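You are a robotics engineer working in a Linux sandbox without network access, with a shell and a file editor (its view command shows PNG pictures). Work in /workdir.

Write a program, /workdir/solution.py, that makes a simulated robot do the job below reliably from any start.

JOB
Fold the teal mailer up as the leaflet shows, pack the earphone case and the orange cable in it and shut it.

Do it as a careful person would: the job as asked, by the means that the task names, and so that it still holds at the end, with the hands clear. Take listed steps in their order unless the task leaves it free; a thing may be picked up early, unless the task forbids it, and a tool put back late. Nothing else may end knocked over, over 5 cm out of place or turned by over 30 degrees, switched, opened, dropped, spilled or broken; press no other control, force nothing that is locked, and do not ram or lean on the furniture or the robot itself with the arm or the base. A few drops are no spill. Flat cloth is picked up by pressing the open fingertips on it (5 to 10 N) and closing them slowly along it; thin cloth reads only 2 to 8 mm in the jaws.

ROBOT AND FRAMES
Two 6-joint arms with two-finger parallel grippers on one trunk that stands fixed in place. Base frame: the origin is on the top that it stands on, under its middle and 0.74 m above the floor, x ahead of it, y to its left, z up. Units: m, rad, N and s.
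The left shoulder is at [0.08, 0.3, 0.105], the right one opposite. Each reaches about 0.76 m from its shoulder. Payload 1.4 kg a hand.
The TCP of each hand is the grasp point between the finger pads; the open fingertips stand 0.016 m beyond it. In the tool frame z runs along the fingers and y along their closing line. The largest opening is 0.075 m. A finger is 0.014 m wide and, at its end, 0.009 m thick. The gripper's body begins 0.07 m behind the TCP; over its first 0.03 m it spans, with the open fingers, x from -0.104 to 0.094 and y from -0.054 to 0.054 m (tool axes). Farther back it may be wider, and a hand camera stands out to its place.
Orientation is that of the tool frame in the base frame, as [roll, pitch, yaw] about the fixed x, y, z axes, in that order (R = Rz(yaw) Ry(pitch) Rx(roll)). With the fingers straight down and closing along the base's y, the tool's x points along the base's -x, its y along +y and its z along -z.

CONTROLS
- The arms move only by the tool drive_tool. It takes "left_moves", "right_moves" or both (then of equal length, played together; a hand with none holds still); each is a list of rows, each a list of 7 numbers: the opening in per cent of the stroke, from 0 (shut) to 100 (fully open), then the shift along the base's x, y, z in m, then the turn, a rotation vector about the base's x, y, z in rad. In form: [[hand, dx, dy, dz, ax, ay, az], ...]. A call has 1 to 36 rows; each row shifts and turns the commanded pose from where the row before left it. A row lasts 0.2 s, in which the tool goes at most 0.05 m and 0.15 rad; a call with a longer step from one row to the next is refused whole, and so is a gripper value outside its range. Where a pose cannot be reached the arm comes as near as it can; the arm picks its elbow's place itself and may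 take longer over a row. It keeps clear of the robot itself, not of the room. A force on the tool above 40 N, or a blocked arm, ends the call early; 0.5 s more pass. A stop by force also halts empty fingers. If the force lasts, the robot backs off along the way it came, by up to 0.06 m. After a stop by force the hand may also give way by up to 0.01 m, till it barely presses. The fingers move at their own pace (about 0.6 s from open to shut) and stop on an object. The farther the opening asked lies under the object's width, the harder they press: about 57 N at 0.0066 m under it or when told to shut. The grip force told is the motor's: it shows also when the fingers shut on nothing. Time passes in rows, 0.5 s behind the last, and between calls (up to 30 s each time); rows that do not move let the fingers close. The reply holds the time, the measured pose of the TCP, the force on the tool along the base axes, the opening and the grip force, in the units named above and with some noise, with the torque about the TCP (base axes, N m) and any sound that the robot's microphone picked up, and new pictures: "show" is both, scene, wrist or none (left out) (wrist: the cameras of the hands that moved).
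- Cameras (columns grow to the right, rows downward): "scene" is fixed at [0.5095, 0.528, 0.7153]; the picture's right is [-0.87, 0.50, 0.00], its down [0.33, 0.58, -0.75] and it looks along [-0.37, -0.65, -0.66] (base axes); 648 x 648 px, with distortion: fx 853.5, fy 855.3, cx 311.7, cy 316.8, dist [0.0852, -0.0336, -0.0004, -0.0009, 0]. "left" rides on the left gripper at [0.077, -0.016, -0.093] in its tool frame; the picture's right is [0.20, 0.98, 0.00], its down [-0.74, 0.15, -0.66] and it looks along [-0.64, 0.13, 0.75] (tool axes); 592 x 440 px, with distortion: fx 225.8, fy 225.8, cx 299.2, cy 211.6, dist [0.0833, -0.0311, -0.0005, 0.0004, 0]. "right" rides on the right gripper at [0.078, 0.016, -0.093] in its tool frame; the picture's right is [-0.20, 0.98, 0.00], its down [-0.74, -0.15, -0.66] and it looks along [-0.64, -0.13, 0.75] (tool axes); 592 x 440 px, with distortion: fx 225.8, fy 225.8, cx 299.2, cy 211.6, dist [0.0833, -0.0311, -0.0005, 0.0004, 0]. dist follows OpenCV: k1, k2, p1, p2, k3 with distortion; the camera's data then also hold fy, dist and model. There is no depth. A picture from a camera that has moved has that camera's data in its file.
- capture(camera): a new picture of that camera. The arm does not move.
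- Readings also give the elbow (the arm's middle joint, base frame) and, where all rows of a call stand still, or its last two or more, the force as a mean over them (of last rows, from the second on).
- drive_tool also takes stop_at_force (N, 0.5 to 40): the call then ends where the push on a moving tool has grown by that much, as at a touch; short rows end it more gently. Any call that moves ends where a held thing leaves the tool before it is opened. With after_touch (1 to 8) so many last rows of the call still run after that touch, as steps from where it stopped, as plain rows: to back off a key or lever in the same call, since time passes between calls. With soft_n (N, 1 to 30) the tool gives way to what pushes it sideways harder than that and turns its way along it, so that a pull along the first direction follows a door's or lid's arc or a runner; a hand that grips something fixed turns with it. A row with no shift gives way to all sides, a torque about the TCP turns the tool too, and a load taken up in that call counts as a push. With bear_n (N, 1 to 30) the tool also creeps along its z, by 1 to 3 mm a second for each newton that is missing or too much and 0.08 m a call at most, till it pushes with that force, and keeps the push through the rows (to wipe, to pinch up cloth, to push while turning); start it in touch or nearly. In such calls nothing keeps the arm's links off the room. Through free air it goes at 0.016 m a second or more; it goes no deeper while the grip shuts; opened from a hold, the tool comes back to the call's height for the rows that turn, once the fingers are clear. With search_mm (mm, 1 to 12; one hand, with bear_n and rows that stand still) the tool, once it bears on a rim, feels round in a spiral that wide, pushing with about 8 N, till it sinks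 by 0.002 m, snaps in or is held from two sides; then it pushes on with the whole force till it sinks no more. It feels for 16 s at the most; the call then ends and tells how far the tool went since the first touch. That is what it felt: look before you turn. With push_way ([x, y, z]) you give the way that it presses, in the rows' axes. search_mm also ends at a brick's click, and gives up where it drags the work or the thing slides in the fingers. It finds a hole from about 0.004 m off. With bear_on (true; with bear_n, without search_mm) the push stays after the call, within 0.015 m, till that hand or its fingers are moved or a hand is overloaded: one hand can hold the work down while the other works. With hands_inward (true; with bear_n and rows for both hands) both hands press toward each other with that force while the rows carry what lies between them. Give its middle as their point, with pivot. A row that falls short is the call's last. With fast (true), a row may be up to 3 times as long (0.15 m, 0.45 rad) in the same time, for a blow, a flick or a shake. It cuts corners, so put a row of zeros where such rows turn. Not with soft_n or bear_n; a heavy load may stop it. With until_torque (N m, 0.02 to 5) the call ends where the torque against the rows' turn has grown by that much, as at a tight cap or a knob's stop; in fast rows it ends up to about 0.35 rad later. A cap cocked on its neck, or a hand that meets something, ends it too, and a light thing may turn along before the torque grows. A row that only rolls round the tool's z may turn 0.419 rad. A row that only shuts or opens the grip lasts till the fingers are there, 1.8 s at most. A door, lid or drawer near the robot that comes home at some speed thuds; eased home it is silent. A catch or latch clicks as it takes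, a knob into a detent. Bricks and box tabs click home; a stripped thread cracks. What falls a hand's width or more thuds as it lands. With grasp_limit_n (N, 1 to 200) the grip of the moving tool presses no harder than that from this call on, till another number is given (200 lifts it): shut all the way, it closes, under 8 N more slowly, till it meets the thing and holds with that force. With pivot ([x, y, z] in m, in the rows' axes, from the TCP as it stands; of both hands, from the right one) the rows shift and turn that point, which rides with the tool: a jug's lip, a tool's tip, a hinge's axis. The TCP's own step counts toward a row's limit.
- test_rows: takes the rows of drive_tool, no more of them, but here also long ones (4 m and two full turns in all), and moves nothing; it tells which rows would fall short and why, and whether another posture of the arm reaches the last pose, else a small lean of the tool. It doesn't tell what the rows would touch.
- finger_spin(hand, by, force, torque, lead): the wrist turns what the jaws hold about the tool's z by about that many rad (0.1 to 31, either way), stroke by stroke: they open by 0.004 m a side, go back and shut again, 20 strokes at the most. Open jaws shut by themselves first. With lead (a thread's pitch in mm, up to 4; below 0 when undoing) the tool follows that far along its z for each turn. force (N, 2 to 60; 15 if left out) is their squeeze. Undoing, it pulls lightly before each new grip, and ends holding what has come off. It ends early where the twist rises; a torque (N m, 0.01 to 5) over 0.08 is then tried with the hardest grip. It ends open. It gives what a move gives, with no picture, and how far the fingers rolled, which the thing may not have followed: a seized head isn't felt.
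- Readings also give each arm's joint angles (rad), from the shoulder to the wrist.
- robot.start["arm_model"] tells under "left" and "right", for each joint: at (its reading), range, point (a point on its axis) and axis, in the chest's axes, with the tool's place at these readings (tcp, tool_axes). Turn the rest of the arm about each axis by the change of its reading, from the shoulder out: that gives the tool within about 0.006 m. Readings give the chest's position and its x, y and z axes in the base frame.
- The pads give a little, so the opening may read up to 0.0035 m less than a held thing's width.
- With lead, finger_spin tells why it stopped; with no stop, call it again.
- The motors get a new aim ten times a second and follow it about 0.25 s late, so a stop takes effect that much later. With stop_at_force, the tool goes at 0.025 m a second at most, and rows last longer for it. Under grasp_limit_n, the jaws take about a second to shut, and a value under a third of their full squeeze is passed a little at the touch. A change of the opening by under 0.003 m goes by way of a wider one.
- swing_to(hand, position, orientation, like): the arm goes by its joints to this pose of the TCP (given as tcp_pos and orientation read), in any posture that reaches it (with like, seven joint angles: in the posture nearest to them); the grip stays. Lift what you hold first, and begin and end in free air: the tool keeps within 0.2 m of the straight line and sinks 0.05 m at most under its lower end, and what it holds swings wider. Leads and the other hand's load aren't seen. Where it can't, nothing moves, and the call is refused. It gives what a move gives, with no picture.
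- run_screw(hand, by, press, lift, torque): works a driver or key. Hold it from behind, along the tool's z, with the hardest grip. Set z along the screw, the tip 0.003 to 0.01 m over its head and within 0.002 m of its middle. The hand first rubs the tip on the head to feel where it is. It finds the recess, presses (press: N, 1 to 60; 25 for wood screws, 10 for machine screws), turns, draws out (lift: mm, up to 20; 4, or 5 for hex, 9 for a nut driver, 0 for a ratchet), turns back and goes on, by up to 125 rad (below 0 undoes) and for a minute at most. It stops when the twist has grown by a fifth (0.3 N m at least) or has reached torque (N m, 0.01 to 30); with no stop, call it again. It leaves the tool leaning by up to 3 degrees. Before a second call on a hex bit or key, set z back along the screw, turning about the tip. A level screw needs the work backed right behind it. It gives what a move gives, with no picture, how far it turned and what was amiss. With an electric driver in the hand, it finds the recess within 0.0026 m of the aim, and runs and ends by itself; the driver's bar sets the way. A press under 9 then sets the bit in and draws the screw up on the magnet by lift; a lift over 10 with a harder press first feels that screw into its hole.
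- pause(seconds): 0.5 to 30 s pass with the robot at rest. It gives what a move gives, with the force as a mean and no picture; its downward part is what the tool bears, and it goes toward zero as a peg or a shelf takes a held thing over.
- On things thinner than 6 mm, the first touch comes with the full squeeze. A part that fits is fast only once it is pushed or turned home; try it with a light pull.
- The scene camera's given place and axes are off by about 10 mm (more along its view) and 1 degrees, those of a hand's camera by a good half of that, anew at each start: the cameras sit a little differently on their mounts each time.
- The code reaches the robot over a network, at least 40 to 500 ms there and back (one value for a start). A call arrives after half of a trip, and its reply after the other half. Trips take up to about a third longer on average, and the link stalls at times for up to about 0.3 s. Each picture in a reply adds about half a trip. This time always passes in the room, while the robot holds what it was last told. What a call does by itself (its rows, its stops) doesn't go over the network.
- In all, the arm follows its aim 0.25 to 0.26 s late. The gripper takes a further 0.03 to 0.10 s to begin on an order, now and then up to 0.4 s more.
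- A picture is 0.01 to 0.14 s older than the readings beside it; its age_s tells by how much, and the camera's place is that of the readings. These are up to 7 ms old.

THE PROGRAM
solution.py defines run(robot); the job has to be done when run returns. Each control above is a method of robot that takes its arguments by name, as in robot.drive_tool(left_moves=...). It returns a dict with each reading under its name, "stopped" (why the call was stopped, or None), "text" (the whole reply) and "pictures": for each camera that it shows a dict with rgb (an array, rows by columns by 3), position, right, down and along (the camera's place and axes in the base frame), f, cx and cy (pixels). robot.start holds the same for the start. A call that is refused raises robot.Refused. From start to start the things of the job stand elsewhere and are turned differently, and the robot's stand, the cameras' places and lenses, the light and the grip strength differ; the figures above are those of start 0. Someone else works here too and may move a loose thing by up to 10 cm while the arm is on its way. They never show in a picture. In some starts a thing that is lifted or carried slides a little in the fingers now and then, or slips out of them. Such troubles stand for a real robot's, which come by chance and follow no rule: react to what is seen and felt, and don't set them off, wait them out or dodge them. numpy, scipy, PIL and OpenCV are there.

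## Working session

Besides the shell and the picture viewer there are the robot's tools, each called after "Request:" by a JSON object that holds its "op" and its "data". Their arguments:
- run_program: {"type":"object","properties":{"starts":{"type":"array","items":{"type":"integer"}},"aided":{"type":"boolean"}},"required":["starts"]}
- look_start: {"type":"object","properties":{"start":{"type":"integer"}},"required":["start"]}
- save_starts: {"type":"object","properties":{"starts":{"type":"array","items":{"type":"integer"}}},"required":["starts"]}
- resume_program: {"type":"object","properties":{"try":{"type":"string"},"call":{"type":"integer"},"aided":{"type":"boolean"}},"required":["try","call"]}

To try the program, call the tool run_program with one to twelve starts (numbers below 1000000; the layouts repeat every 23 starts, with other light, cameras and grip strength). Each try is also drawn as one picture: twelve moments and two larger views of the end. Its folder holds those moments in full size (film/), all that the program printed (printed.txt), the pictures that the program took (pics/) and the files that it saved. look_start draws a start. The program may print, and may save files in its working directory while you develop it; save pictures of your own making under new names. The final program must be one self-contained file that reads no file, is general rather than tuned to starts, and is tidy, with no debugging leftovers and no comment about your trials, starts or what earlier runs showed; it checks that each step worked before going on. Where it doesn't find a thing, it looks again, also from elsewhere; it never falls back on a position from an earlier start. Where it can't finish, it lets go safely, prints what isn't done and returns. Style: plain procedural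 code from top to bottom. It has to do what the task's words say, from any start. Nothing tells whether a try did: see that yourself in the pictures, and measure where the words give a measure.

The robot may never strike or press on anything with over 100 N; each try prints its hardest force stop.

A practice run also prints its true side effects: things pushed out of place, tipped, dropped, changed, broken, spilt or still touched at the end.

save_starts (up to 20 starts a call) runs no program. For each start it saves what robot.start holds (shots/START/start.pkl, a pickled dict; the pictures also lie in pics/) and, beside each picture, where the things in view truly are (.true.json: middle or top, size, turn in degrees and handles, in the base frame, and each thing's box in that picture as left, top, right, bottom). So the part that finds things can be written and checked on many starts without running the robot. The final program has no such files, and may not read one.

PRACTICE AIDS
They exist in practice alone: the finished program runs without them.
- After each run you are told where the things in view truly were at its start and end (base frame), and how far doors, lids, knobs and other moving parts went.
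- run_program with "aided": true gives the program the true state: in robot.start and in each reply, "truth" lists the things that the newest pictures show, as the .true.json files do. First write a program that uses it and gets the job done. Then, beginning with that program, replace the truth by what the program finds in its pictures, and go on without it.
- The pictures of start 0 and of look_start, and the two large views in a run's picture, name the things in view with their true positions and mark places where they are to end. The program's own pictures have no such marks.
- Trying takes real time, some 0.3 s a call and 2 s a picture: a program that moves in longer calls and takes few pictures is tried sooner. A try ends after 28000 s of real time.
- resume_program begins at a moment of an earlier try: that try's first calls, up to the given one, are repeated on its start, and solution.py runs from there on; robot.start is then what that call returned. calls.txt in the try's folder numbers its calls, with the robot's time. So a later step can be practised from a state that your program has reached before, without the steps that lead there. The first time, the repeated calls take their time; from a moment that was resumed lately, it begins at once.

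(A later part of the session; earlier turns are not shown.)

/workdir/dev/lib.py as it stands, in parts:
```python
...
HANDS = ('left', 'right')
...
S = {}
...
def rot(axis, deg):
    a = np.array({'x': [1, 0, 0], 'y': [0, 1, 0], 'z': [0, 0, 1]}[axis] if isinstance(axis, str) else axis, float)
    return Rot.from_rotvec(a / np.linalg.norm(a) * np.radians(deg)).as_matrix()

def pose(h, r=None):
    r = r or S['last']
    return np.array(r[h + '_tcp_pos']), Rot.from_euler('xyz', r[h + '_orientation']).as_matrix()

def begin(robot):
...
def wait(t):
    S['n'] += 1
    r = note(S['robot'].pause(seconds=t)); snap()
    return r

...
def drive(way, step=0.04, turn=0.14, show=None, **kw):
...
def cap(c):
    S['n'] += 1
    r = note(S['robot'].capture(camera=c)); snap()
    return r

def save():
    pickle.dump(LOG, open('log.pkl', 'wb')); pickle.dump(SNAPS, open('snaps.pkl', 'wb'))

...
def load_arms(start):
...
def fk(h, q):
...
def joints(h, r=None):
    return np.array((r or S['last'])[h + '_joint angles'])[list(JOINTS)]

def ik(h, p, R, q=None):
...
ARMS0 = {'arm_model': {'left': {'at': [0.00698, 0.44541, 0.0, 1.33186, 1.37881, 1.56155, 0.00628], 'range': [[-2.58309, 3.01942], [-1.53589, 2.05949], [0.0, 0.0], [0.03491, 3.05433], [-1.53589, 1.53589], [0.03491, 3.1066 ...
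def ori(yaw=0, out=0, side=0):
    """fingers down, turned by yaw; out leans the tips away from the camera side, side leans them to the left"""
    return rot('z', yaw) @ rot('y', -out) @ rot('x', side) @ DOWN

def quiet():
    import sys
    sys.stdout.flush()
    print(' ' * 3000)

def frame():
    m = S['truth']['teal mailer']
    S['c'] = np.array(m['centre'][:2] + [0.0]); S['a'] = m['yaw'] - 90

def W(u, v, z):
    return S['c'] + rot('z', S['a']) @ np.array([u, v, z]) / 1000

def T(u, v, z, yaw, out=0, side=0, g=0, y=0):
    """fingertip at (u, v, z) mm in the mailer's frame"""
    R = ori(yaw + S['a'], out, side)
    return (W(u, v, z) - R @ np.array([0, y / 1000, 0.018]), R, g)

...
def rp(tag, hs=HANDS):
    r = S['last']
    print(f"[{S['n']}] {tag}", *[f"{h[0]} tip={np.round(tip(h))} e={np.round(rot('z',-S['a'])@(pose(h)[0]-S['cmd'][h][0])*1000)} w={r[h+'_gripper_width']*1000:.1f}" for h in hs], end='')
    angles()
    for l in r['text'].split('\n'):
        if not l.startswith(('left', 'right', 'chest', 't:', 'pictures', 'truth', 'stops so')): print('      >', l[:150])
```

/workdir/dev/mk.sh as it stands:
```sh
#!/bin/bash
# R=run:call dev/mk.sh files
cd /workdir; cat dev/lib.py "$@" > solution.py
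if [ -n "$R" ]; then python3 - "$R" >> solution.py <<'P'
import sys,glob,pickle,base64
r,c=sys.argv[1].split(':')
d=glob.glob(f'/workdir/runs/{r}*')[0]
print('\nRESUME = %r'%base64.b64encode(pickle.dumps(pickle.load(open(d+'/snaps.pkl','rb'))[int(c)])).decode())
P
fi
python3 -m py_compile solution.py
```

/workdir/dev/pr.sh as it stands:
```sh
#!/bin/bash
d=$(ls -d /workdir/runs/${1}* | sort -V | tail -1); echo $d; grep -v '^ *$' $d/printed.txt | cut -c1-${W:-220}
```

Request:
{"op": "resume_program", "data": {"try": "009_start10", "call": 3, "aided": true}}

```text
start 10: the program ran to its end; ended at 24 s after 12 calls; force stops 0; side effects: parcel is still touched; picture: runs/010_start10/film.png
truly, at the start (base frame, m): teal mailer middle [0.232, -0.033, 0.002], turned 95.0 degrees; earphone case middle [0.114, 0.174, 0.01], turned 78.0 degrees; teal mailer inside top [0.228, -0.034, 0.003], turned 95.0 degrees; orange cable middle [0.206, -0.419, 0.009], turned -145.0 degrees; yellow cloth middle [0.181, -0.615, 0.006]; teal mailer right front ear middle [0.308, 0.089, 0.002], turned to -0.0 degrees (shut 90.0, open 0.0); teal mailer right inner wall middle [0.215, 0.16, 0.002], turned to 0.0 degrees (shut 90.0, open 0.0); teal mailer right wall top middle [0.218, 0.126, 0.002], turned to 0.0 degrees (shut 90.0, open 0.0); teal mailer right outer wall middle [0.221, 0.091, 0.002], turned to -0.0 degrees (shut 90.0, open 0.0); teal mailer left inner wall middle [0.248, -0.227, 0.002], turned to 0.0 degrees (shut 90.0, open 0.0); blue towel middle [-0.093, -0.617, 0.01]; teal mailer left wall top middle [0.245, -0.193, 0.002], turned to 0.0 degrees (shut 90.0, open 0.0); teal mailer front wall middle [0.319, -0.026, 0.002], turned to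 0.0 degrees (shut 90.0, open 0.0); teal mailer right back ear middle [0.135, 0.074, 0.002], turned to 0.0 degrees (shut 90.0, open 0.0); teal mailer left outer wall middle [0.242, -0.158, 0.002], turned to -0.0 degrees (shut 90.0, open 0.0); teal mailer left back ear middle [0.155, -0.155, 0.002], turned to 0.0 degrees (shut 90.0, open 0.0)
truly, at the end (base frame, m): teal mailer middle [0.229, -0.033, 0.002], turned 97.0 degrees; earphone case middle [0.114, 0.174, 0.01], turned 78.0 degrees; teal mailer inside top [0.225, -0.033, 0.003], turned 97.0 degrees; orange cable middle [0.206, -0.419, 0.009], turned -145.0 degrees; teal mailer left outer wall middle [0.245, -0.157, 0.002], turned to 0.1 degrees (shut 90.0, open 0.0); teal mailer right front ear middle [0.3, 0.092, 0.002], turned to -0.0 degrees (shut 90.0, open 0.0); teal mailer left wall top middle [0.249, -0.191, 0.002], turned to -0.0 degrees (shut 90.0, open 0.0); teal mailer left front ear middle [0.329, -0.136, 0.002], turned to 0.0 degrees (shut 90.0, open 0.0); teal mailer front wall middle [0.316, -0.022, 0.002], turned to 0.2 degrees (shut 90.0, open 0.0); teal mailer right outer wall middle [0.213, 0.091, 0.002], turned to 0.0 degrees (shut 90.0, open 0.0); teal mailer left back ear middle [0.157, -0.158, 0.002], turned to 0.0 degrees (shut 90.0, open 0.0); teal mailer left inner wall middle [0.253, -0.225, 0.002], turned to -0.0 degrees (shut 90.0, open 0.0); teal mailer right wall top middle [0.209, 0.126, 0.002], turned to -0.0 degrees (shut 90.0, open 0.0); teal mailer back wall middle [0.141, -0.044, 0.002], turned to 0.0 degrees (shut 90.0, open 0.0); teal mailer right inner wall middle [0.204, 0.16, 0.002], turned to -0.0 degrees (shut 90.0, open 0.0); teal mailer right back ear middle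 [0.128, 0.07, 0.002], turned to -0.0 degrees (shut 90.0, open 0.0)
truly, parts that move: teal mailer right front ear turns from 90 (shut) to 0 (open) degrees: -0 at the start, -0 to -0 on the way, -0 at the end; teal mailer right inner wall turns from 90 (shut) to 0 (open) degrees: 0 at the start, 0 to 0 on the way, -0 at the end; teal mailer right wall top turns from 90 (shut) to 0 (open) degrees: 0 at the start, 0 to 0 on the way, -0 at the end; teal mailer right outer wall turns from 90 (shut) to 0 (open) degrees: -0 at the start, -0 to -0 on the way, 0 at the end; teal mailer left inner wall turns from 90 (shut) to 0 (open) degrees: 0 at the start, 0 to 0 on the way, -0 at the end; teal mailer left wall top turns from 90 (shut) to 0 (open) degrees: 0 at the start, 0 to 0 on the way, -0 at the end; teal mailer front wall turns from 90 (shut) to 0 (open) degrees: 0 at the start, 0 to 0.2 on the way, 0.2 at the end; teal mailer right back ear turns from 90 (shut) to 0 (open) degrees: 0 at the start, 0 to 0 on the way, -0 at the end
```

```bash
cd /workdir; dev/pr.sh
```

```text
/workdir/runs/010_start10
[4] up l tip=[104.  79.  59.] e=[ 1.  0. -1.] w=75.0 r tip=[ 19. -75.   2.] e=[-1. -0. 32.] w=0.1     [0.232, -0.033, 0.002] 95.0 0 
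--- 20 0.01 -6
[5] in l tip=[78. 80.  3.] e=[16. -0.  2.] w=75.0     [0.232, -0.033, 0.002] 95.0 0 
[2.3, 4.0, 0.7]
[6] lift l tip=[64. 83. 21.] e=[ 2.  3. -3.] w=74.6     [0.232, -0.033, 0.002] 95.0 0 
--- 20 0.01 -15
[7] in l tip=[79. 79.  9.] e=[16. -1.  2.] w=74.7     [0.232, -0.033, 0.002] 95.0 0 
[4.6, -1.1, 2.0]
[8] lift l tip=[64. 84. 26.] e=[ 2.  3. -4.] w=74.9     [0.232, -0.033, 0.002] 95.0 0 
--- 35 0.02 -10
[9] in l tip=[73. 73.  3.] e=[25. -7. -0.] w=75.0     [0.229, -0.033, 0.002] 97.0 0 
[6.9, -1.3, 0.5]
[10] lift l tip=[49. 85. 22.] e=[ 3.  4. -4.] w=74.7     [0.229, -0.033, 0.002] 97.0 0 
--- 20 0.01 -30
REACH ['left hand out of reach, approached as far as the arm can: row 3 (row 3: joint 4 at its end (1 is at the shoulder); short by 0.015 m and 0.087 rad)']
STOPPED None
[11] in l tip=[89. 82. 41.] e=[0. 0. 0.] w=74.7     [0.229, -0.033, 0.002] 97.0 0 
[-2.4, 2.1, -0.3]
[12] lift l tip=[66. 82. 35.] e=[-0.  1. -3.] w=74.7     [0.229, -0.033, 0.002] 97.0 0 
REACH ['left hand out of reach, approached as far as the arm can: row 1 (row 1: joint 4 at its end (1 is at the shoulder); short by 0.01 m and 0.0 rad)']
STOPPED None
[14] lift l tip=[65. 83. 34.] e=[0. 0. 0.] w=74.7     [0.229, -0.033, 0.002] 97.0 0 
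```

```bash
cd /workdir; cat > dev/e5.py <<'E'

def fw(): return S['truth']['front wall']['now']

def run(robot):
    begin(robot); frame()
    drive([{'right':(np.array([0.35,-0.4,0.12]),ori(-20),0)}])
    drive([{'left':T(30,150,60,-40,0),'right':T(30,-150,60,10,0)},{'left':T(-72,155,30,-60,0),'right':T(-72,-155,30,30,0)}]); rp('up')
    drive([{'left':T(-72,155,-4,-60,0),'right':T(-72,-155,-4,30,0)}],step=0.008); rp('down')
    S['c']=np.array([0.335,0.0,0]); S['a']=0
    drive([{'left':T(-58,150,-4,-50,0),'right':T(-58,-150,-4,35,0)}],step=0.01); rp('push')
    drive([{'left':T(-70,155,50,-50,10),'right':T(-70,-155,50,35,10)}],step=0.02); frame()
    drive([{'left':T(40,170,50,-50,20),'right':T(0,-80,20,45,25)}]); rp('up')
    drive([{'right':T(0,-80,-30,45,25)}],step=0.008); rp('down')
    L=lambda u,v,z,a=35:(lambda R:(W(u,v,z)-R[:,2]*0.018,R,0))(rot([-1,0.6,0],a)@ori(-30,10))
    drive([{'left':L(150,70,30)},{'left':L(140,60,-20),'step':0.02}],show='both'); rp('under')
    for u,z in [(125,-20),(115,-15),(105,0),(95,15),(80,30)]:
        drive([{'left':L(u,60,z)}],step=0.01); rp('lift',['left']); print(S['last']['left_wrist_force'])
    cap('left')
    if fw()>8:
      for u in [62,120,45,120,28,120,10,120]:
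        drive([{'left':L(u,60,36)}],step=0.01); rp('push',['left']); print(S['last']['left_wrist_force'])
        if u==120:
            wait(3); rp('wait',['left'])
    cap('left')
    save(); quiet()
E
dev/mk.sh dev/e5.py
```

```text
(no output)
```

Request:
{"op": "run_program", "data": {"starts": [10], "aided": true}}

```text
start 10: the program ran to its end; ended at 21 s after 15 calls; force stops 0; side effects: parcel is still touched; parcel front is still touched; parcel flap is still touched; parcel left side is still touched; picture: runs/011_start10/film.png
truly, at the start (base frame, m): teal mailer middle [0.232, -0.033, 0.002], turned 95.0 degrees; earphone case middle [0.114, 0.174, 0.01], turned 78.0 degrees; teal mailer inside top [0.228, -0.034, 0.003], turned 95.0 degrees; orange cable middle [0.206, -0.419, 0.009], turned -145.0 degrees; yellow cloth middle [0.181, -0.615, 0.006]; teal mailer right front ear middle [0.308, 0.089, 0.002], turned to -0.0 degrees (shut 90.0, open 0.0); teal mailer right inner wall middle [0.215, 0.16, 0.002], turned to 0.0 degrees (shut 90.0, open 0.0); teal mailer right wall top middle [0.218, 0.126, 0.002], turned to 0.0 degrees (shut 90.0, open 0.0); teal mailer right outer wall middle [0.221, 0.091, 0.002], turned to -0.0 degrees (shut 90.0, open 0.0); teal mailer left inner wall middle [0.248, -0.227, 0.002], turned to 0.0 degrees (shut 90.0, open 0.0); blue towel middle [-0.093, -0.617, 0.01]; teal mailer left wall top middle [0.245, -0.193, 0.002], turned to 0.0 degrees (shut 90.0, open 0.0); teal mailer front wall middle [0.319, -0.026, 0.002], turned to 0.0 degrees (shut 90.0, open 0.0); teal mailer right back ear middle [0.135, 0.074, 0.002], turned to 0.0 degrees (shut 90.0, open 0.0); teal mailer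 left outer wall middle [0.242, -0.158, 0.002], turned to -0.0 degrees (shut 90.0, open 0.0); teal mailer left back ear middle [0.155, -0.155, 0.002], turned to 0.0 degrees (shut 90.0, open 0.0)
truly, at the end (base frame, m): teal mailer middle [0.323, 0.003, 0.015], turned 95.0 degrees; earphone case middle [0.114, 0.174, 0.01], turned 78.0 degrees; teal mailer inside top [0.32, 0.002, 0.017], turned 95.0 degrees; orange cable middle [0.206, -0.419, 0.009], turned -145.0 degrees; teal mailer left outer wall middle [0.335, -0.121, 0.001], turned to 8.6 degrees (shut 90.0, open 0.0); teal mailer right front ear middle [0.399, 0.124, 0.036], turned to 0.0 degrees (shut 90.0, open 0.0); teal mailer left wall top middle [0.339, -0.155, 0.002], turned to 0.1 degrees (shut 90.0, open 0.0); teal mailer front wall middle [0.411, 0.01, 0.019], turned to 7.1 degrees (shut 90.0, open 0.0); teal mailer left back ear middle [0.248, -0.119, 0.002], turned to 7.9 degrees (shut 90.0, open 0.0); teal mailer left front ear middle [0.42, -0.103, 0.002], turned to 0.0 degrees (shut 90.0, open 0.0); teal mailer left inner wall middle [0.342, -0.19, 0.002], turned to 0.0 degrees (shut 90.0, open 0.0); teal mailer back wall middle [0.236, -0.006, 0.016], turned to 1.1 degrees (shut 90.0, open 0.0); teal mailer right outer wall middle [0.312, 0.126, 0.033], turned to -0.7 degrees (shut 90.0, open 0.0); teal mailer right wall top middle [0.308, 0.16, 0.038], turned to 0.1 degrees (shut 90.0, open 0.0); teal mailer left lid wing middle [0.16, -0.118, 0.004], turned to 4.6 degrees (shut 90.0, open 0.0); teal mailer right inner wall middle [0.305, 0.194, 0.043], turned to 0.0 degrees (shut 90.0, open 0.0)
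truly, parts that move: teal mailer right front ear turns from 90 (shut) to 0 (open) degrees: -0 at the start, -0 to -0 on the way, 0 at the end; teal mailer right inner wall turns from 90 (shut) to 0 (open) degrees: 0 at the start, 0 to 0 on the way, 0 at the end; teal mailer right wall top turns from 90 (shut) to 0 (open) degrees: 0 at the start, 0 to 0.1 on the way, 0.1 at the end; teal mailer right outer wall turns from 90 (shut) to 0 (open) degrees: -0 at the start, -0.8 to -0 on the way, -0.7 at the end; teal mailer left inner wall turns from 90 (shut) to 0 (open) degrees: 0 at the start, 0 to 0 on the way, 0 at the end; teal mailer left wall top turns from 90 (shut) to 0 (open) degrees: 0 at the start, 0 to 0.1 on the way, 0.1 at the end; teal mailer front wall turns from 90 (shut) to 0 (open) degrees: 0 at the start, 0 to 7.1 on the way, 7.1 at the end; teal mailer right back ear turns from 90 (shut) to 0 (open) degrees: 0 at the start, -0.1 to 0 on the way, 0 at the end
```

```bash
cd /workdir; dev/pr.sh;  S=0.7 C=4 dev/sheet.py '00[1-9]_*' '0[1-9]*'
```

```text
/workdir/runs/011_start10
[2] up l tip=[-72. 156.  31.] e=[-0.  1.  1.] w=0.0 r tip=[ -73. -155.   29.] e=[-1.  0. -1.] w=0.1     [0.232, -0.033, 0.002] 95.0 0 
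[3] down l tip=[-73. 155.   3.] e=[-1. -0.  7.] w=0.0 r tip=[ -72. -154.   -1.] e=[-0.  0.  3.] w=0.1     [0.232, -0.033, 0.002] 95.0 0 
[4] push l tip=[-75. 154.  -1.] e=[-16.   4.   3.] w=0.0 r tip=[ -68. -155.   -2.] e=[-9. -5.  2.] w=0.1     [0.329, -0.001, 0.002] 91.0 0 
[6] up l tip=[ 38. 172.  49.] e=[-2.  2. -1.] w=0.0 r tip=[  0. -84.  19.] e=[ 0. -4. -1.] w=0.1     [0.331, -0.001, 0.002] 91.0 0 
[7] down l tip=[ 38. 172.  49.] e=[-2.  2. -1.] w=0.0 r tip=[  1. -82.   5.] e=[ 1. -2. 35.] w=0.1     [0.331, -0.001, 0.002] 91.0 0 
[8] under l tip=[141.  61. -22.] e=[ 1.  1. -2.] w=0.0 r tip=[  1. -81.   5.] e=[ 1. -2. 35.] w=0.1     [0.331, -0.001, 0.002] 91.0 0 
[9] lift l tip=[130.  62. -24.] e=[ 5.  2. -4.] w=0.0     [0.331, 0.0, 0.003] 91.0 1 lbe=1 llw=0 low=1
[5.5, 0.0, -0.6]
[10] lift l tip=[128.  63. -20.] e=[13.  3. -5.] w=0.0     [0.33, 0.0, 0.004] 91.0 1 fw=1 lbe=1 llw=1 low=1
[7.0, -0.2, -0.2]
[11] lift l tip=[125.  65.  -7.] e=[19.  5. -6.] w=0.0     [0.329, 0.001, 0.01] 92.0 5 bw=1 fw=4 lbe=5 llw=3 low=5
[13.4, -0.4, -1.1]
[12] lift l tip=[119.  67.   7.] e=[22.  7. -7.] w=0.0     [0.326, 0.002, 0.01] 94.0 5 bw=1 fw=4 lbe=5 llw=2 low=6 row=-1
[8.6, 1.3, -1.4]
[13] lift l tip=[113.  71.  20.] e=[ 31.  10. -10.] w=0.0     [0.323, 0.003, 0.015] 95.0 8 bw=1 fw=7 lbe=8 llw=4 low=9 row=-1
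[8.0, 2.4, -1.5]
/workdir/runs/011_start10 4 (1812, 453)
```

View /tmp/a.png

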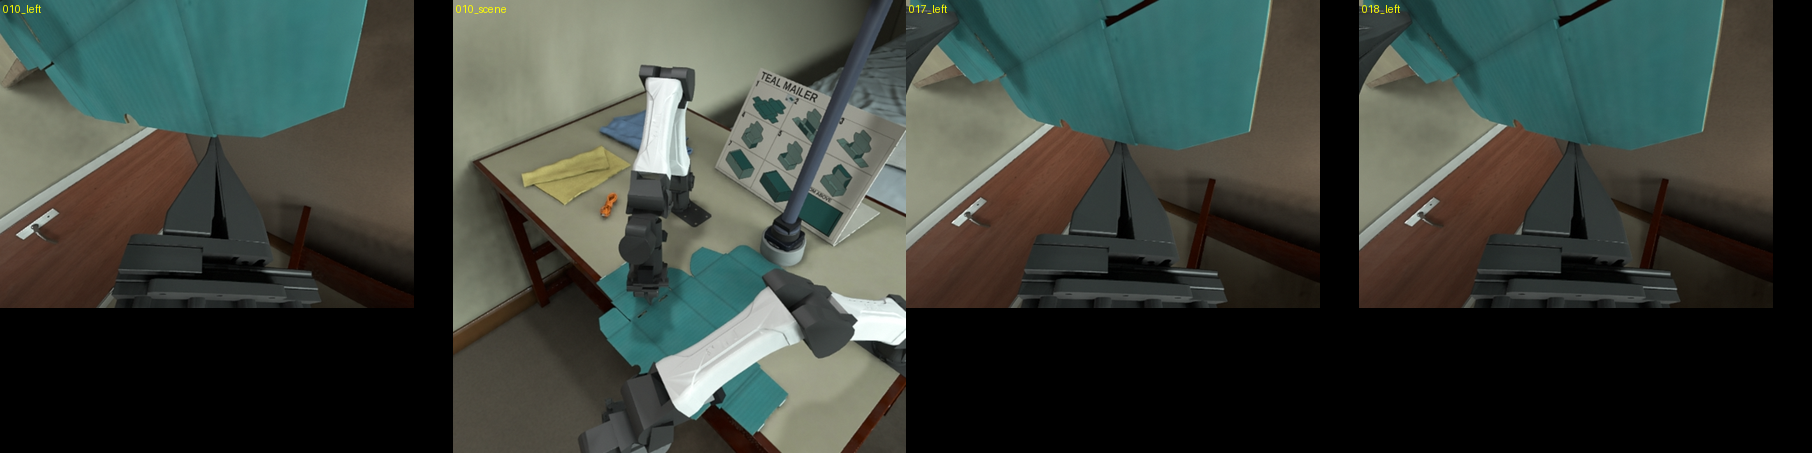

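```bash
cd /workdir; cat > dev/e5.py <<'E'

def fw(): return S['truth']['front wall']['now']

def run(robot):
    begin(robot)
    drive([{'right':T(0,-35,20,50,35)},{'right':T(0,-35,-30,50,35),'step':0.008}]); rp('down')
    L=lambda u,v,z,a=35:(lambda R:(W(u,v,z)-R[:,2]*0.018,R,0))(rot([-1,0.6,0],a)@ori(-30,10))
    drive([{'left':L(150,80,30)},{'left':L(140,70,-20),'step':0.02}]); rp('under')
    def F(): print('        F',S['last']['left_wrist_force'])
    for u,z in [(125,-20),(118,-10),(110,5),(100,20),(85,35)]:
        drive([{'left':L(u,70,z)}],step=0.01); rp('lift',['left']); F()
    cap('left')
    if fw()>8:
      for u in [70,130,55,130,40,130,25,130,10,130]:
        drive([{'left':L(u,70,40)}],step=0.01); rp('push',['left']); F()
        if u==130:
            wait(5); rp('wait',['left'])
    cap('left')
    save(); quiet()
E
R=011:6 dev/mk.sh dev/e5.py
```

```text
(no output)
```

Request:
{"op": "resume_program", "data": {"try": "011_start10", "call": 6, "aided": true}}

```text
start 10: the program ran to its end; ended at 73 s after 24 calls; force stops 0; side effects: parcel is still touched; picture: runs/012_start10/film.png
truly, at the start (base frame, m): teal mailer middle [0.232, -0.033, 0.002], turned 95.0 degrees; earphone case middle [0.114, 0.174, 0.01], turned 78.0 degrees; teal mailer inside top [0.228, -0.034, 0.003], turned 95.0 degrees; orange cable middle [0.206, -0.419, 0.009], turned -145.0 degrees; yellow cloth middle [0.181, -0.615, 0.006]; teal mailer right front ear middle [0.308, 0.089, 0.002], turned to -0.0 degrees (shut 90.0, open 0.0); teal mailer right inner wall middle [0.215, 0.16, 0.002], turned to 0.0 degrees (shut 90.0, open 0.0); teal mailer right wall top middle [0.218, 0.126, 0.002], turned to 0.0 degrees (shut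 90.0, open 0.0); teal mailer right outer wall middle [0.221, 0.091, 0.002], turned to -0.0 degrees (shut 90.0, open 0.0); teal mailer left inner wall middle [0.248, -0.227, 0.002], turned to 0.0 degrees (shut 90.0, open 0.0); blue towel middle [-0.093, -0.617, 0.01]; teal mailer left wall top middle [0.245, -0.193, 0.002], turned to 0.0 degrees (shut 90.0, open 0.0); teal mailer front wall middle [0.319, -0.026, 0.002], turned to 0.0 degrees (shut 90.0, open 0.0); teal mailer right back ear middle [0.135, 0.074, 0.002], turned to 0.0 degrees (shut 90.0, open 0.0); teal mailer left outer wall middle [0.242, -0.158, 0.002], turned to -0.0 degrees (shut 90.0, open 0.0); teal mailer left back ear middle [0.155, -0.155, 0.002], turned to 0.0 degrees (shut 90.0, open 0.0)
truly, at the end (base frame, m): teal mailer middle [0.333, 0.024, 0.002], turned 103.0 degrees; earphone case middle [0.114, 0.174, 0.01], turned 78.0 degrees; teal mailer inside top [0.329, 0.024, 0.003], turned 103.0 degrees; orange cable middle [0.206, -0.419, 0.009], turned -145.0 degrees; teal mailer front wall middle [0.418, 0.044, 0.006], turned to 7.9 degrees (shut 90.0, open 0.0); teal mailer left outer wall middle [0.36, -0.098, 0.002], turned to 0.0 degrees (shut 90.0, open 0.0); teal mailer back wall middle [0.247, 0.005, 0.002], turned to -0.0 degrees (shut 90.0, open 0.0); teal mailer left front ear middle [0.442, -0.069, 0.006], turned to 0.0 degrees (shut 90.0, open 0.0); teal mailer left back ear middle [0.273, -0.107, 0.002], turned to 0.0 degrees (shut 90.0, open 0.0); teal mailer left wall top middle [0.368, -0.132, 0.002], turned to 0.0 degrees (shut 90.0, open 0.0); teal mailer right front ear middle [0.391, 0.156, 0.006], turned to 0.0 degrees (shut 90.0, open 0.0); teal mailer left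 inner wall middle [0.375, -0.165, 0.002], turned to 0.0 degrees (shut 90.0, open 0.0); teal mailer right outer wall middle [0.305, 0.146, 0.002], turned to -0.0 degrees (shut 90.0, open 0.0); teal mailer lid middle [0.162, -0.014, 0.002], turned to -0.0 degrees (shut 90.0, open 0.0); teal mailer left lid wing middle [0.185, -0.117, 0.002], turned to 0.0 degrees (shut 90.0, open 0.0); teal mailer right back ear middle [0.223, 0.117, 0.002], turned to 0.3 degrees (shut 90.0, open 0.0)
truly, parts that move: teal mailer right front ear turns from 90 (shut) to 0 (open) degrees: -0 at the start, -0 to -0 on the way, 0 at the end; teal mailer right inner wall turns from 90 (shut) to 0 (open) degrees: 0 at the start, 0 to 0 on the way, 0 at the end; teal mailer right wall top turns from 90 (shut) to 0 (open) degrees: 0 at the start, 0 to 0.1 on the way, 0.1 at the end; teal mailer right outer wall turns from 90 (shut) to 0 (open) degrees: -0 at the start, -0 to 0.1 on the way, -0 at the end; teal mailer left inner wall turns from 90 (shut) to 0 (open) degrees: 0 at the start, 0 to 0 on the way, 0 at the end; teal mailer left wall top turns from 90 (shut) to 0 (open) degrees: 0 at the start, 0 to 0 on the way, 0 at the end; teal mailer front wall turns from 90 (shut) to 0 (open) degrees: 0 at the start, -1.9 to 26.4 on the way, 7.9 at the end; teal mailer right back ear turns from 90 (shut) to 0 (open) degrees: 0 at the start, -0.1 to 0.3 on the way, 0.3 at the end
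```

```bash
cd /workdir; dev/pr.sh
```

```text
/workdir/runs/012_start10
[7] down l tip=[ 38. 172.  49.] e=[-2.  2. -1.] w=0.1 r tip=[ 22. -17.  12.] e=[21. 17. 40.] w=0.1     [0.347, 0.018, 0.002] 92.0 0 
[8] under l tip=[143.  72. -21.] e=[ 3.  2. -1.] w=0.1 r tip=[ 22. -17.  12.] e=[21. 17. 40.] w=0.1     [0.347, 0.018, 0.002] 92.0 0 fw=-1
[9] lift l tip=[143.  71. -22.] e=[17.  2. -2.] w=0.1     [0.347, 0.018, 0.002] 92.0 0 fw=-2
        F [11.0, -0.4, 0.8]
[10] lift l tip=[139.  75. -16.] e=[19.  5. -6.] w=0.1     [0.346, 0.019, 0.002] 93.0 0 fw=3
        F [14.7, -0.3, -2.4]
[11] lift l tip=[132.  78.  -6.] e=[ 21.   8. -11.] w=0.1     [0.342, 0.02, 0.002] 96.0 0 fw=7
        F [6.6, 0.0, -1.8]
[12] lift l tip=[126.  79.   8.] e=[ 25.   9. -11.] w=0.1     [0.339, 0.021, 0.002] 98.0 0 fw=10
        F [8.4, 1.4, -1.8]
[13] lift l tip=[115.  88.  16.] e=[ 29.  17. -18.] w=0.1     [0.333, 0.023, 0.002] 101.0 0 fw=16
        F [7.5, 3.0, -4.4]
[15] push l tip=[107.  89.  26.] e=[ 35.  18. -13.] w=0.1     [0.331, 0.023, 0.002] 103.0 0 fw=26
        F [13.8, 4.3, -1.4]
[16] push l tip=[130.  72.  40.] e=[ 0.  2. -0.] w=0.1     [0.331, 0.023, 0.002] 103.0 0 fw=8
        F [-13.9, 1.7, -3.1]
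[17] wait l tip=[131.  71.  40.] e=[1. 1. 0.] w=0.1     [0.331, 0.024, 0.002] 103.0 0 fw=8
[18] push l tip=[56. 72. 36.] e=[ 1.  2. -3.] w=0.1     [0.332, 0.024, 0.002] 103.0 0 fw=8
        F [3.5, 0.5, -0.2]
[19] push l tip=[130.  70.  39.] e=[ 0.  0. -0.] w=0.1     [0.332, 0.024, 0.002] 103.0 0 fw=8
        F [1.4, -0.5, -0.7]
[20] wait l tip=[131.  71.  39.] e=[ 1.  0. -0.] w=0.1     [0.332, 0.024, 0.002] 103.0 0 fw=8
[21] push l tip=[40. 72. 37.] e=[-0.  2. -3.] w=0.1     [0.332, 0.024, 0.002] 103.0 0 fw=8
        F [7.2, -2.0, 1.0]
[22] push l tip=[130.  71.  40.] e=[-0.  1.  0.] w=0.1     [0.332, 0.024, 0.002] 103.0 0 fw=8
        F [-12.4, 2.2, -2.2]
[23] wait l tip=[130.  71.  40.] e=[0. 1. 1.] w=0.1     [0.332, 0.024, 0.002] 103.0 0 fw=8
[24] push l tip=[26. 71. 38.] e=[ 1.  1. -2.] w=0.1     [0.332, 0.024, 0.002] 103.0 0 fw=8
        F [8.4, -1.8, 0.2]
[25] push l tip=[130.  71.  40.] e=[0. 0. 0.] w=0.1     [0.332, 0.024, 0.002] 103.0 0 fw=8
        F [-13.4, 2.0, -2.5]
[26] wait l tip=[131.  70.  40.] e=[ 1. -0.  0.] w=0.1     [0.332, 0.024, 0.002] 103.0 0 fw=8
[27] push l tip=[10. 71. 39.] e=[ 0.  1. -1.] w=0.1     [0.332, 0.024, 0.002] 103.0 0 fw=8
        F [3.5, 0.3, 0.5]
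[28] push l tip=[130.  71.  40.] e=[-0.  0.  0.] w=0.1     [0.332, 0.024, 0.002] 103.0 0 fw=8
        F [-13.3, 2.2, -1.5]
[29] wait l tip=[131.  70.  41.] e=[1. 0. 1.] w=0.1     [0.333, 0.024, 0.002] 103.0 0 fw=8
```

```bash
cd /workdir; cat > /tmp/t.py <<'E'
import sys; sys.path.insert(0,'/workdir/dev')
from lib import *
load_arms(ARMS0)
D=[];Tq=[]
for run in ['009','010','011','012']:
  import glob
  d=glob.glob(f'runs/{run}*')[0]
  L=pickle.load(open(d+'/log.pkl','rb')); SN=pickle.load(open(d+'/snaps.pkl','rb'))
  ks=sorted(SN)
  for k,r in zip(ks,L[1:]):
    if 'left_tcp_pos' not in r or 'out of reach' in r['text']: continue
    for h in HANDS:
      q=joints(h,r); qc,m=ik(h,*SN[k]['cmd'][h],q)
      p,R,pts,axs=fk(h,q); J=np.vstack([np.cross(axs,p-pts).T,axs.T])
      D.append(qc-q); Tq.append(-J.T@np.r_[r[h+'_wrist_force'],r[h+'_wrist_torque']])
D=np.array(D);Tq=np.array(Tq)
for j in range(6):
  k=np.linalg.lstsq(D[:,j:j+1],Tq[:,j],rcond=None)[0][0]
  print(j,k,np.corrcoef(D[:,j],Tq[:,j])[0,1],np.abs(D[:,j]).max(),np.std(Tq[:,j]-k*D[:,j]))
i=np.argsort(-np.abs(D).max(1))[:40:3]
print(np.c_[D[i],Tq[i]])
E
python3 /tmp/t.py
```

```text
0 94.77195692926648 0.8294828122972889 0.03662637421598297 0.5737989704895329
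1 80.2147272158296 0.9662502451855629 0.0849427294300014 0.8033814071821873
2 84.9248540503142 0.8899526959576314 0.0693364922654176 1.1510828958886719
3 8.742381368446555 0.5871840047624511 0.14324159614732612 0.9573736391459683
4 12.668959543228771 0.8987660809446691 0.09219722865863911 0.14619721111534864
5 9.541120654373234 0.7082368751995631 0.03598169358902728 0.08324807873179241
[[-0.0028  0.0814  0.0693 -0.1432  0.0001 -0.0049  0.1425  7.1769  6.0045 -0.7184 -0.0938  0.0288]
 [-0.0028  0.0814  0.0693 -0.1422  0.0001 -0.0049  0.0087  6.9677  5.8454 -0.6564  0.0125 -0.0197]
 [-0.0028  0.0814  0.0673 -0.1422  0.0001 -0.0049 -0.1734  7.1476  6.0568 -0.6237  0.0969 -0.0285]
 [-0.0028  0.0814  0.0673 -0.1402  0.0001 -0.0049  0.1448  7.1198  5.8147 -0.8211 -0.0105 -0.0238]
 [-0.0028  0.0834  0.0673 -0.1382  0.0021 -0.0049  0.0076  7.2233  6.1173 -0.5818  0.0366 -0.0466]
 [-0.0028  0.0834  0.0673 -0.1332  0.0031 -0.0049  0.0553  6.9759  5.5781 -0.8473  0.0168  0.0024]
 [-0.0028  0.0834  0.0653 -0.1312  0.0031 -0.0049  0.1289  6.875   5.7418 -0.6071  0.0385  0.0136]
 [ 0.0034  0.0849  0.0563 -0.1221 -0.0018  0.0028  0.4579  7.5492  4.6172 -0.5611 -0.1698  0.0034]
 [ 0.0034  0.0849  0.0543 -0.1151  0.0032  0.0028 -0.1672  7.1684  4.5601 -0.3867  0.164  -0.0448]
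 [ 0.0366 -0.0109  0.0073  0.0965 -0.0922  0.036   4.3357  0.1815  2.9095  2.6653 -1.4716  0.4911]
 [ 0.0349  0.0182  0.0259  0.0819 -0.0695  0.0131  3.0628  2.2756  4.0543  2.5776 -1.0438 -0.0282]
 [ 0.0174 -0.0077  0.0063  0.0678 -0.0172  0.0156  2.9878  0.3733  3.2064  3.0451 -0.7826  0.2985]
 [ 0.004   0.0672  0.0401  0.0285  0.0002  0.0002  0.3523  5.131   3.156   0.6366 -0.0436 -0.011 ]
 [ 0.004   0.0652  0.0401  0.0325  0.0232  0.0002 -0.1602  4.6901  2.7935  0.5349  0.2372 -0.0323]]
```

```bash
cd /workdir; python3 - <<'E'
from PIL import Image,ImageDraw
def crop(f,box,s):
    im=Image.open(f).convert('RGB').point(lambda v:255*(v/255)**0.6).crop(box); im=im.resize((im.width*s,im.height*s),Image.BICUBIC)
    d=ImageDraw.Draw(im)
    for x in range((box[0]+19)//20*20,box[2],20): d.line([((x-box[0]+.5)*s,0),((x-box[0]+.5)*s,6)],fill='red'); d.text(((x-box[0])*s,6),str(x),fill='red')
    for y in range((box[1]+19)//20*20,box[3],20): d.line([(0,(y-box[1]+.5)*s),(6,(y-box[1]+.5)*s)],fill='red'); d.text((8,(y-box[1])*s),str(y),fill='red')
    return im
a=crop('runs/004_start16/pics/007_left.png',(70,160,490,400),3)
b=crop('runs/004_start16/pics/005_left.png',(140,160,430,400),3)
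c=crop('runs/005_start16/pics/003_right.png',(130,0,450,220),3).rotate(180)
W=Image.new('RGB',(1850,1440)); W.paste(a,(0,0)); W.paste(b,(0,720)); W.paste(c,(880,730)); W=W.resize((1480,1152)); W.save('/tmp/a.png')
E
ls runs/005_start16/pics | grep right.png
```

```text
000_right.png
004_right.png
006_right.png
008_right.png
010_right.png
012_right.png
015_right.pngTraceback (most recent call last):
  File "<stdin>", line 10, in <module>
  File "<stdin>", line 3, in crop
    fp = builtins.open(filename, "rb")
FileNotFoundError: [Errno 2] No such file or directory: 'runs/005_start16/pics/003_right.png'
```

```bash
cd /workdir; cat > dev/crop.py <<'E'
from PIL import Image,ImageDraw
def crop(f,box,s,gam=0.6,tick=20):
    im=(Image.open(f) if isinstance(f,str) else Image.fromarray(f)).convert('RGB').point(lambda v:255*(v/255)**gam).crop(box); im=im.resize((int(im.width*s),int(im.height*s)),Image.BICUBIC)
    d=ImageDraw.Draw(im)
    for x in range((box[0]+tick-1)//tick*tick,box[2],tick): d.line([((x-box[0]+.5)*s,0),((x-box[0]+.5)*s,6)],fill='red'); d.text(((x-box[0])*s,6),str(x),fill='red')
    for y in range((box[1]+tick-1)//tick*tick,box[3],tick): d.line([(0,(y-box[1]+.5)*s),(6,(y-box[1]+.5)*s)],fill='red'); d.text((8,(y-box[1])*s),str(y),fill='red')
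    return im
E
python3 - <<'E'
import sys; sys.path.insert(0,'dev')
from crop import *
a=crop('runs/004_start16/pics/007_left.png',(70,160,490,400),2)
b=crop('runs/004_start16/pics/005_left.png',(140,160,430,400),2)
c=crop('runs/005_start16/pics/006_right.png',(170,30,430,300),2.5)
d=crop('runs/005_start16/pics/004_right.png',(160,10,330,200),3.5)
W=Image.new('RGB',(1420,1160)); W.paste(a,(0,0)); W.paste(b,(840,0)); W.paste(c,(0,480)); W.paste(d,(700,480)); W.save('/tmp/a.png')
E
```

```text
(no output)
```

View /tmp/a.png

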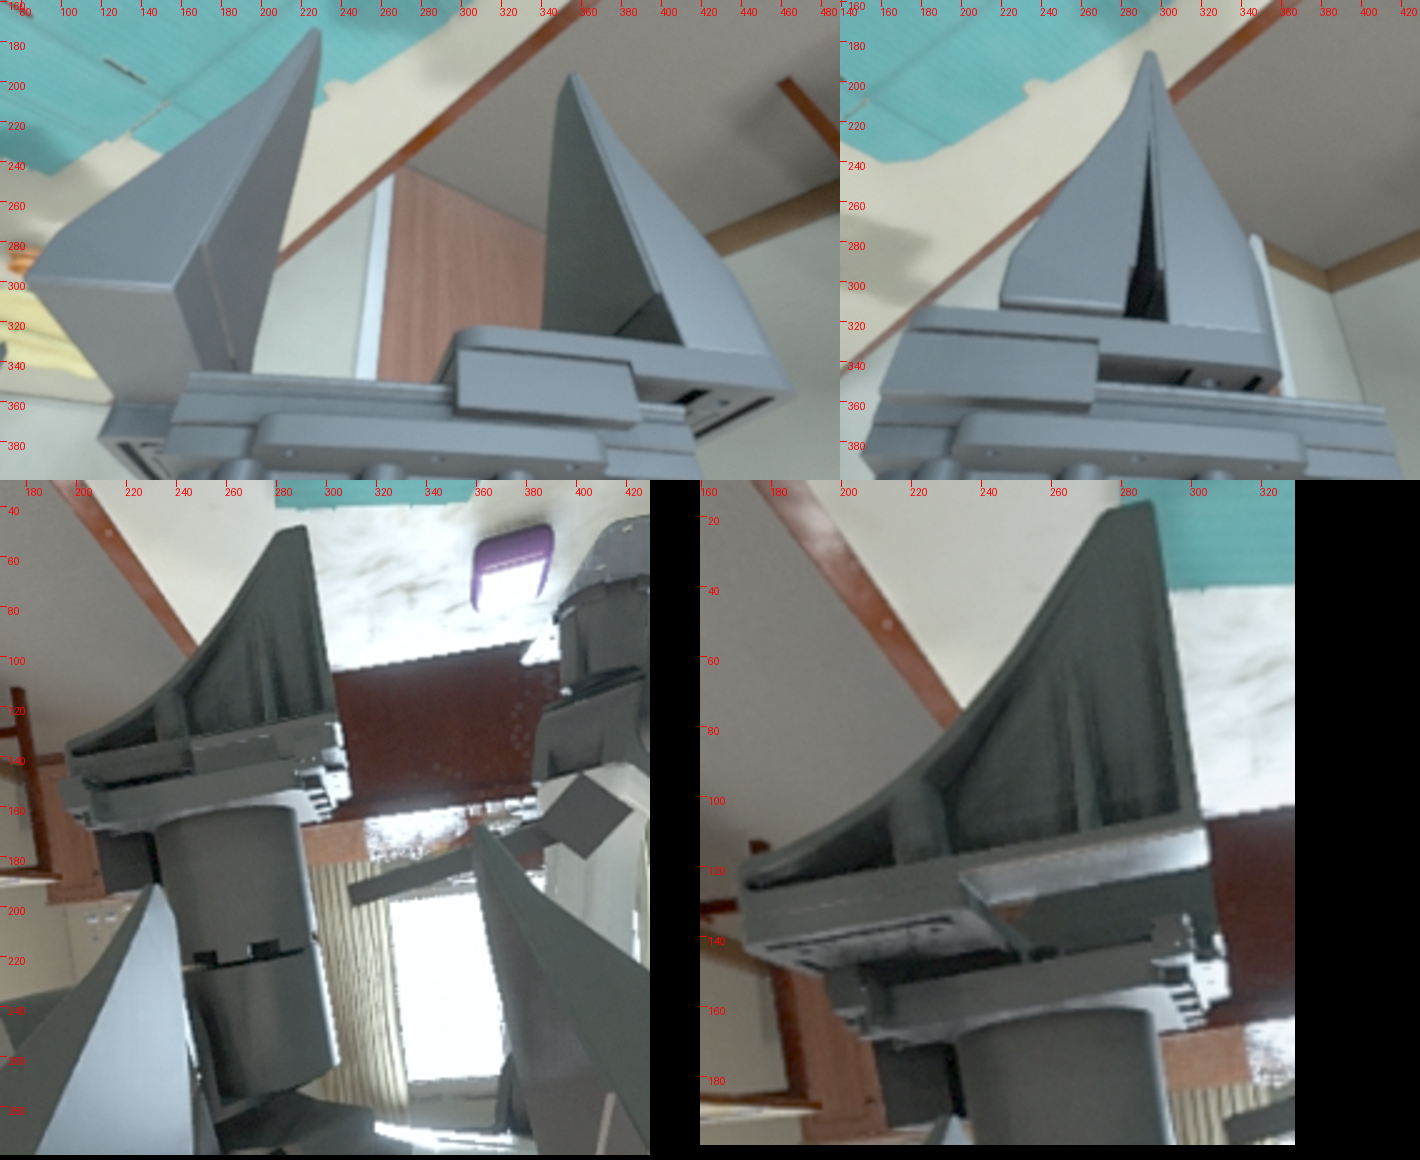

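```bash
cd /workdir; cat >> dev/lib.py <<'E'

def rays(cam, uv):
    K = np.array([[cam['f'], 0, cam['cx']], [0, cam['fy'], cam['cy']], [0, 0, 1]])
    n = cv2.undistortPoints(np.array(uv, float).reshape(-1, 1, 2), K, np.array(cam['dist'], float)).reshape(-1, 2)
    return n[:, :1] * cam['right'] + n[:, 1:] * cam['down'] + cam['along']

KP = np.array([80.0, 80.0, 80.0, 10.0, 10.0, 10.0])

def loaded(h, pose_, F):
    """the command under which the tool stands at pose_ and pushes with F (mailer frame) at its tip"""
    p, R, g = pose_
    q, m = ik(h, p, R)
    _, _, pts, axs = fk(h, q)
    tau = np.cross(axs, p + 0.018 * R[:, 2] - pts) @ (rot('z', S['a']) @ np.array(F, float))
    p2, R2, _, _ = fk(h, q + tau / KP)
    return p2, R2, g
E
cat > /tmp/t.py <<'E'
import sys; sys.path.insert(0,'/workdir/dev')
from lib import *
L=pickle.load(open('runs/005_start16/log.pkl','rb'))
r=L[4]; cam=L[5]['pictures']['right']; p,R=pose('left',r)
def plane(uv,y):
    d=rays(cam,uv)[0]@R; o=(cam['position']-p)@R; t=(y-o[1])/d[1]; return (o+t*d)*1000
for n,uv,y in [('tip+',(291,48),0),('tip-',(280,51),0),('b1',(262,82),-0.005),('b2',(240,110),-0.012),('b3',(220,124),-0.018),('b4',(196,135),-0.022),('base+',(304,123),-0.025),('rack-',(196,162),-0.03),('rack+',(310,152),-0.03),('cyl-',(232,168),0),('cyl+',(288,162),0),('cyl2-',(250,275),0),('cyl2+',(304,262),0),('cam1',(402,147),-0.016),('cam2',(421,162),-0.016),('cam3',(403,181),-0.016),('cam4',(387,163),-0.016),('stick',(310,195),-0.016),('blk',(210,192),0)]:
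    print(n,np.round(plane(uv,y)))
L=pickle.load(open('runs/004_start16/log.pkl','rb'))
cam=L[5]['pictures']['left']; p,R=pose('left',L[5]); o=(cam['position']-p)@R; print(o)
def tri(a,b,s):
    d1=rays(cam,a)[0]@R; d2=rays(cam,b)[0]@R
    t=np.linalg.lstsq(np.c_[d1,-d2],-np.array([0,s*0.0375,0]),rcond=None)[0]
    return np.round((o+t[0]*d1)*1000,1)
print('tipL',tri((293,185),(228,173.5),-1)); print('tipR',tri((295.5,185),(356,195.5),1))
print('baseL out',tri((220,309),(82,297),-1),'in',tri((281,314),(157,303),-1))
print('kink L',tri((228,278),(97,275),-1))
print('baseR in',tri((303,320),(412,332),1),'out',tri((351,325),(452,338),1))
E
python3 /tmp/t.py
```

```text
tip+ [ 0.  0. 41.]
tip- [-11.   0.  41.]
b1 [-34.  -5.  12.]
b2 [-59. -12. -13.]
b3 [-80. -18. -25.]
b4 [-105.  -22.  -33.]
base+ [  3. -25. -44.]
rack- [-105.  -30.  -61.]
rack+ [  5. -30. -72.]
cyl- [-83.   0. -65.]
cyl+ [-21.   0. -70.]
cyl2- [ -82.    0. -183.]
cyl2+ [ -21.    0. -177.]
cam1 [ 86. -16. -81.]
cam2 [ 99. -16. -97.]
cam3 [  83.  -16. -111.]
cam4 [ 72. -16. -92.]
stick [  -2.  -16. -109.]
blk [-112.    0.  -87.]
[ 0.0772 -0.0156 -0.0932]
tipL [ 1.5 -3.5 18.5]
tipR [ 2.7 -2.2 17.3]
baseL out [  3.6 -25.4 -59. ] in [  3.1  -6.2 -58.7]
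kink L [  6.6 -25.2 -50. ]
baseR in [  4.5   0.8 -60.6] out [  1.1  18.4 -59.2]
```

```bash
cd /workdir; cat >> dev/lib.py <<'E'

def aim(zdir, xhint):
    """tool axes from the fingers' direction and a hint for the camera side, both in the mailer's frame"""
    z = np.array(zdir, float); z /= np.linalg.norm(z)
    x = np.array(xhint, float); x -= z * (x @ z); x /= np.linalg.norm(x)
    return rot('z', S['a']) @ np.c_[x, np.cross(z, x), z]

def A(u, v, z, R, g=0, y=0):
    return (W(u, v, z) - R @ np.array([0, y / 1000, 0.018]), R, g)

def qerr(h):
    q = joints(h); qc, _ = ik(h, *S['cmd'][h], q)
    p, R, pts, axs = fk(h, q)
    Jv = np.cross(axs, p + 0.018 * R[:, 2] - pts)
    w = np.array([.3, .3, .3, 1, 3, 3])
    F = np.linalg.lstsq(Jv * w[:, None], KP * (qc - q) * w, rcond=None)[0]
    return np.round(KP * (qc - q), 2), np.round(rot('z', -S['a']) @ F, 1)
E
cat > dev/e5.py <<'E'

def fw(): return S['truth']['front wall']['now']

def run(robot):
    begin(robot)
    H=T(15,-45,3,15,0,0,100)
    drive([{'right':T(15,-45,20,15,0,0,100)},{'right':H,'step':0.008},{'right':loaded('right',H,[0,0,-18]),'step':0.008}]); rp('down'); print(qerr('right'))
    R=aim([-0.45,-0.6,-0.66],[-1,0,0.3])
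    print(ik('left',*A(130,60,-20,R)[:2]))
    L=lambda u,v,z:A(u,v,z,R)
    drive([{'left':L(150,80,30)},{'left':L(135,50,-25),'step':0.02}]); rp('under')
    def F(): print('        F',*qerr('left'))
    for u,z in [(120,-25),(110,-20),(105,-10),(100,5),(92,20),(80,32)]:
        drive([{'left':L(u,50,z)}],step=0.01); rp('lift',['left']); F()
    cap('left')
    if fw()>20:
      for u in [65,115,50,115,35,100,20,90,5,80]:
        drive([{'left':L(u,50,36)}],step=0.01); rp('push',['left']); F()
        if u==100:
            wait(10); rp('wait',['left'])
    cap('left')
    save(); quiet()
E
R=011:6 dev/mk.sh dev/e5.py
```

```text
(no output)
```

Request:
{"op": "resume_program", "data": {"try": "011_start10", "call": 6, "aided": true}}

```text
start 10: the program ran to its end; ended at 23 s after 10 calls; force stops 0; side effects: parcel is still touched; picture: runs/013_start10/film.png
truly, at the start (base frame, m): teal mailer middle [0.232, -0.033, 0.002], turned 95.0 degrees; earphone case middle [0.114, 0.174, 0.01], turned 78.0 degrees; teal mailer inside top [0.228, -0.034, 0.003], turned 95.0 degrees; orange cable middle [0.206, -0.419, 0.009], turned -145.0 degrees; yellow cloth middle [0.181, -0.615, 0.006]; teal mailer right front ear middle [0.308, 0.089, 0.002], turned to -0.0 degrees (shut 90.0, open 0.0); teal mailer right inner wall middle [0.215, 0.16, 0.002], turned to 0.0 degrees (shut 90.0, open 0.0); teal mailer right wall top middle [0.218, 0.126, 0.002], turned to 0.0 degrees (shut 90.0, open 0.0); teal mailer right outer wall middle [0.221, 0.091, 0.002], turned to -0.0 degrees (shut 90.0, open 0.0); teal mailer left inner wall middle [0.248, -0.227, 0.002], turned to 0.0 degrees (shut 90.0, open 0.0); blue towel middle [-0.093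, -0.617, 0.01]; teal mailer left wall top middle [0.245, -0.193, 0.002], turned to 0.0 degrees (shut 90.0, open 0.0); teal mailer front wall middle [0.319, -0.026, 0.002], turned to 0.0 degrees (shut 90.0, open 0.0); teal mailer right back ear middle [0.135, 0.074, 0.002], turned to 0.0 degrees (shut 90.0, open 0.0); teal mailer left outer wall middle [0.242, -0.158, 0.002], turned to -0.0 degrees (shut 90.0, open 0.0); teal mailer left back ear middle [0.155, -0.155, 0.002], turned to 0.0 degrees (shut 90.0, open 0.0)
truly, at the end (base frame, m): teal mailer middle [0.33, 0.0, 0.002], turned 91.0 degrees; teal mailer inside top [0.326, 0.0, 0.003], turned 91.0 degrees; orange cable middle [0.206, -0.419, 0.009], turned -145.0 degrees; teal mailer right front ear middle [0.415, 0.116, 0.002], turned to 0.0 degrees (shut 90.0, open 0.0); teal mailer left outer wall middle [0.331, -0.125, 0.002], turned to 0.0 degrees (shut 90.0, open 0.0); teal mailer front wall middle [0.417, 0.001, 0.002], turned to -0.0 degrees (shut 90.0, open 0.0); teal mailer left front ear middle [0.417, -0.114, 0.002], turned to 0.0 degrees (shut 90.0, open 0.0); teal mailer right outer wall middle [0.329, 0.125, 0.002], turned to 0.0 degrees (shut 90.0, open 0.0); teal mailer left wall top middle [0.331, -0.16, 0.002], turned to 0.0 degrees (shut 90.0, open 0.0); teal mailer back wall middle [0.242, -0.001, 0.002], turned to -0.0 degrees (shut 90.0, open 0.0); teal mailer left back ear middle [0.244, -0.116, 0.002], turned to 0.0 degrees (shut 90.0, open 0.0); teal mailer right wall top middle [0.328, 0.16, 0.002], turned to 0.1 degrees (shut 90.0, open 0.0); teal mailer left inner wall middle [0.332, -0.194, 0.002], turned to 0.0 degrees (shut 90.0, open 0.0); teal mailer right inner wall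 middle [0.328, 0.194, 0.002], turned to 0.0 degrees (shut 90.0, open 0.0); teal mailer left lid wing middle [0.156, -0.107, 0.002], turned to 0.0 degrees (shut 90.0, open 0.0); teal mailer lid middle [0.155, -0.002, 0.002], turned to 0.0 degrees (shut 90.0, open 0.0)
truly, parts that move: teal mailer right front ear turns from 90 (shut) to 0 (open) degrees: -0 at the start, -0 to -0 on the way, 0 at the end; teal mailer right inner wall turns from 90 (shut) to 0 (open) degrees: 0 at the start, 0 to 0 on the way, 0 at the end; teal mailer right wall top turns from 90 (shut) to 0 (open) degrees: 0 at the start, 0 to 0.1 on the way, 0.1 at the end; teal mailer right outer wall turns from 90 (shut) to 0 (open) degrees: -0 at the start, -0 to -0 on the way, 0 at the end; teal mailer left inner wall turns from 90 (shut) to 0 (open) degrees: 0 at the start, 0 to 0 on the way, 0 at the end; teal mailer left wall top turns from 90 (shut) to 0 (open) degrees: 0 at the start, 0 to 0 on the way, 0 at the end; teal mailer front wall turns from 90 (shut) to 0 (open) degrees: 0 at the start, 0 to 0 on the way, -0 at the end; teal mailer right back ear turns from 90 (shut) to 0 (open) degrees: 0 at the start, 0 to 0.3 on the way, 0.3 at the end
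```

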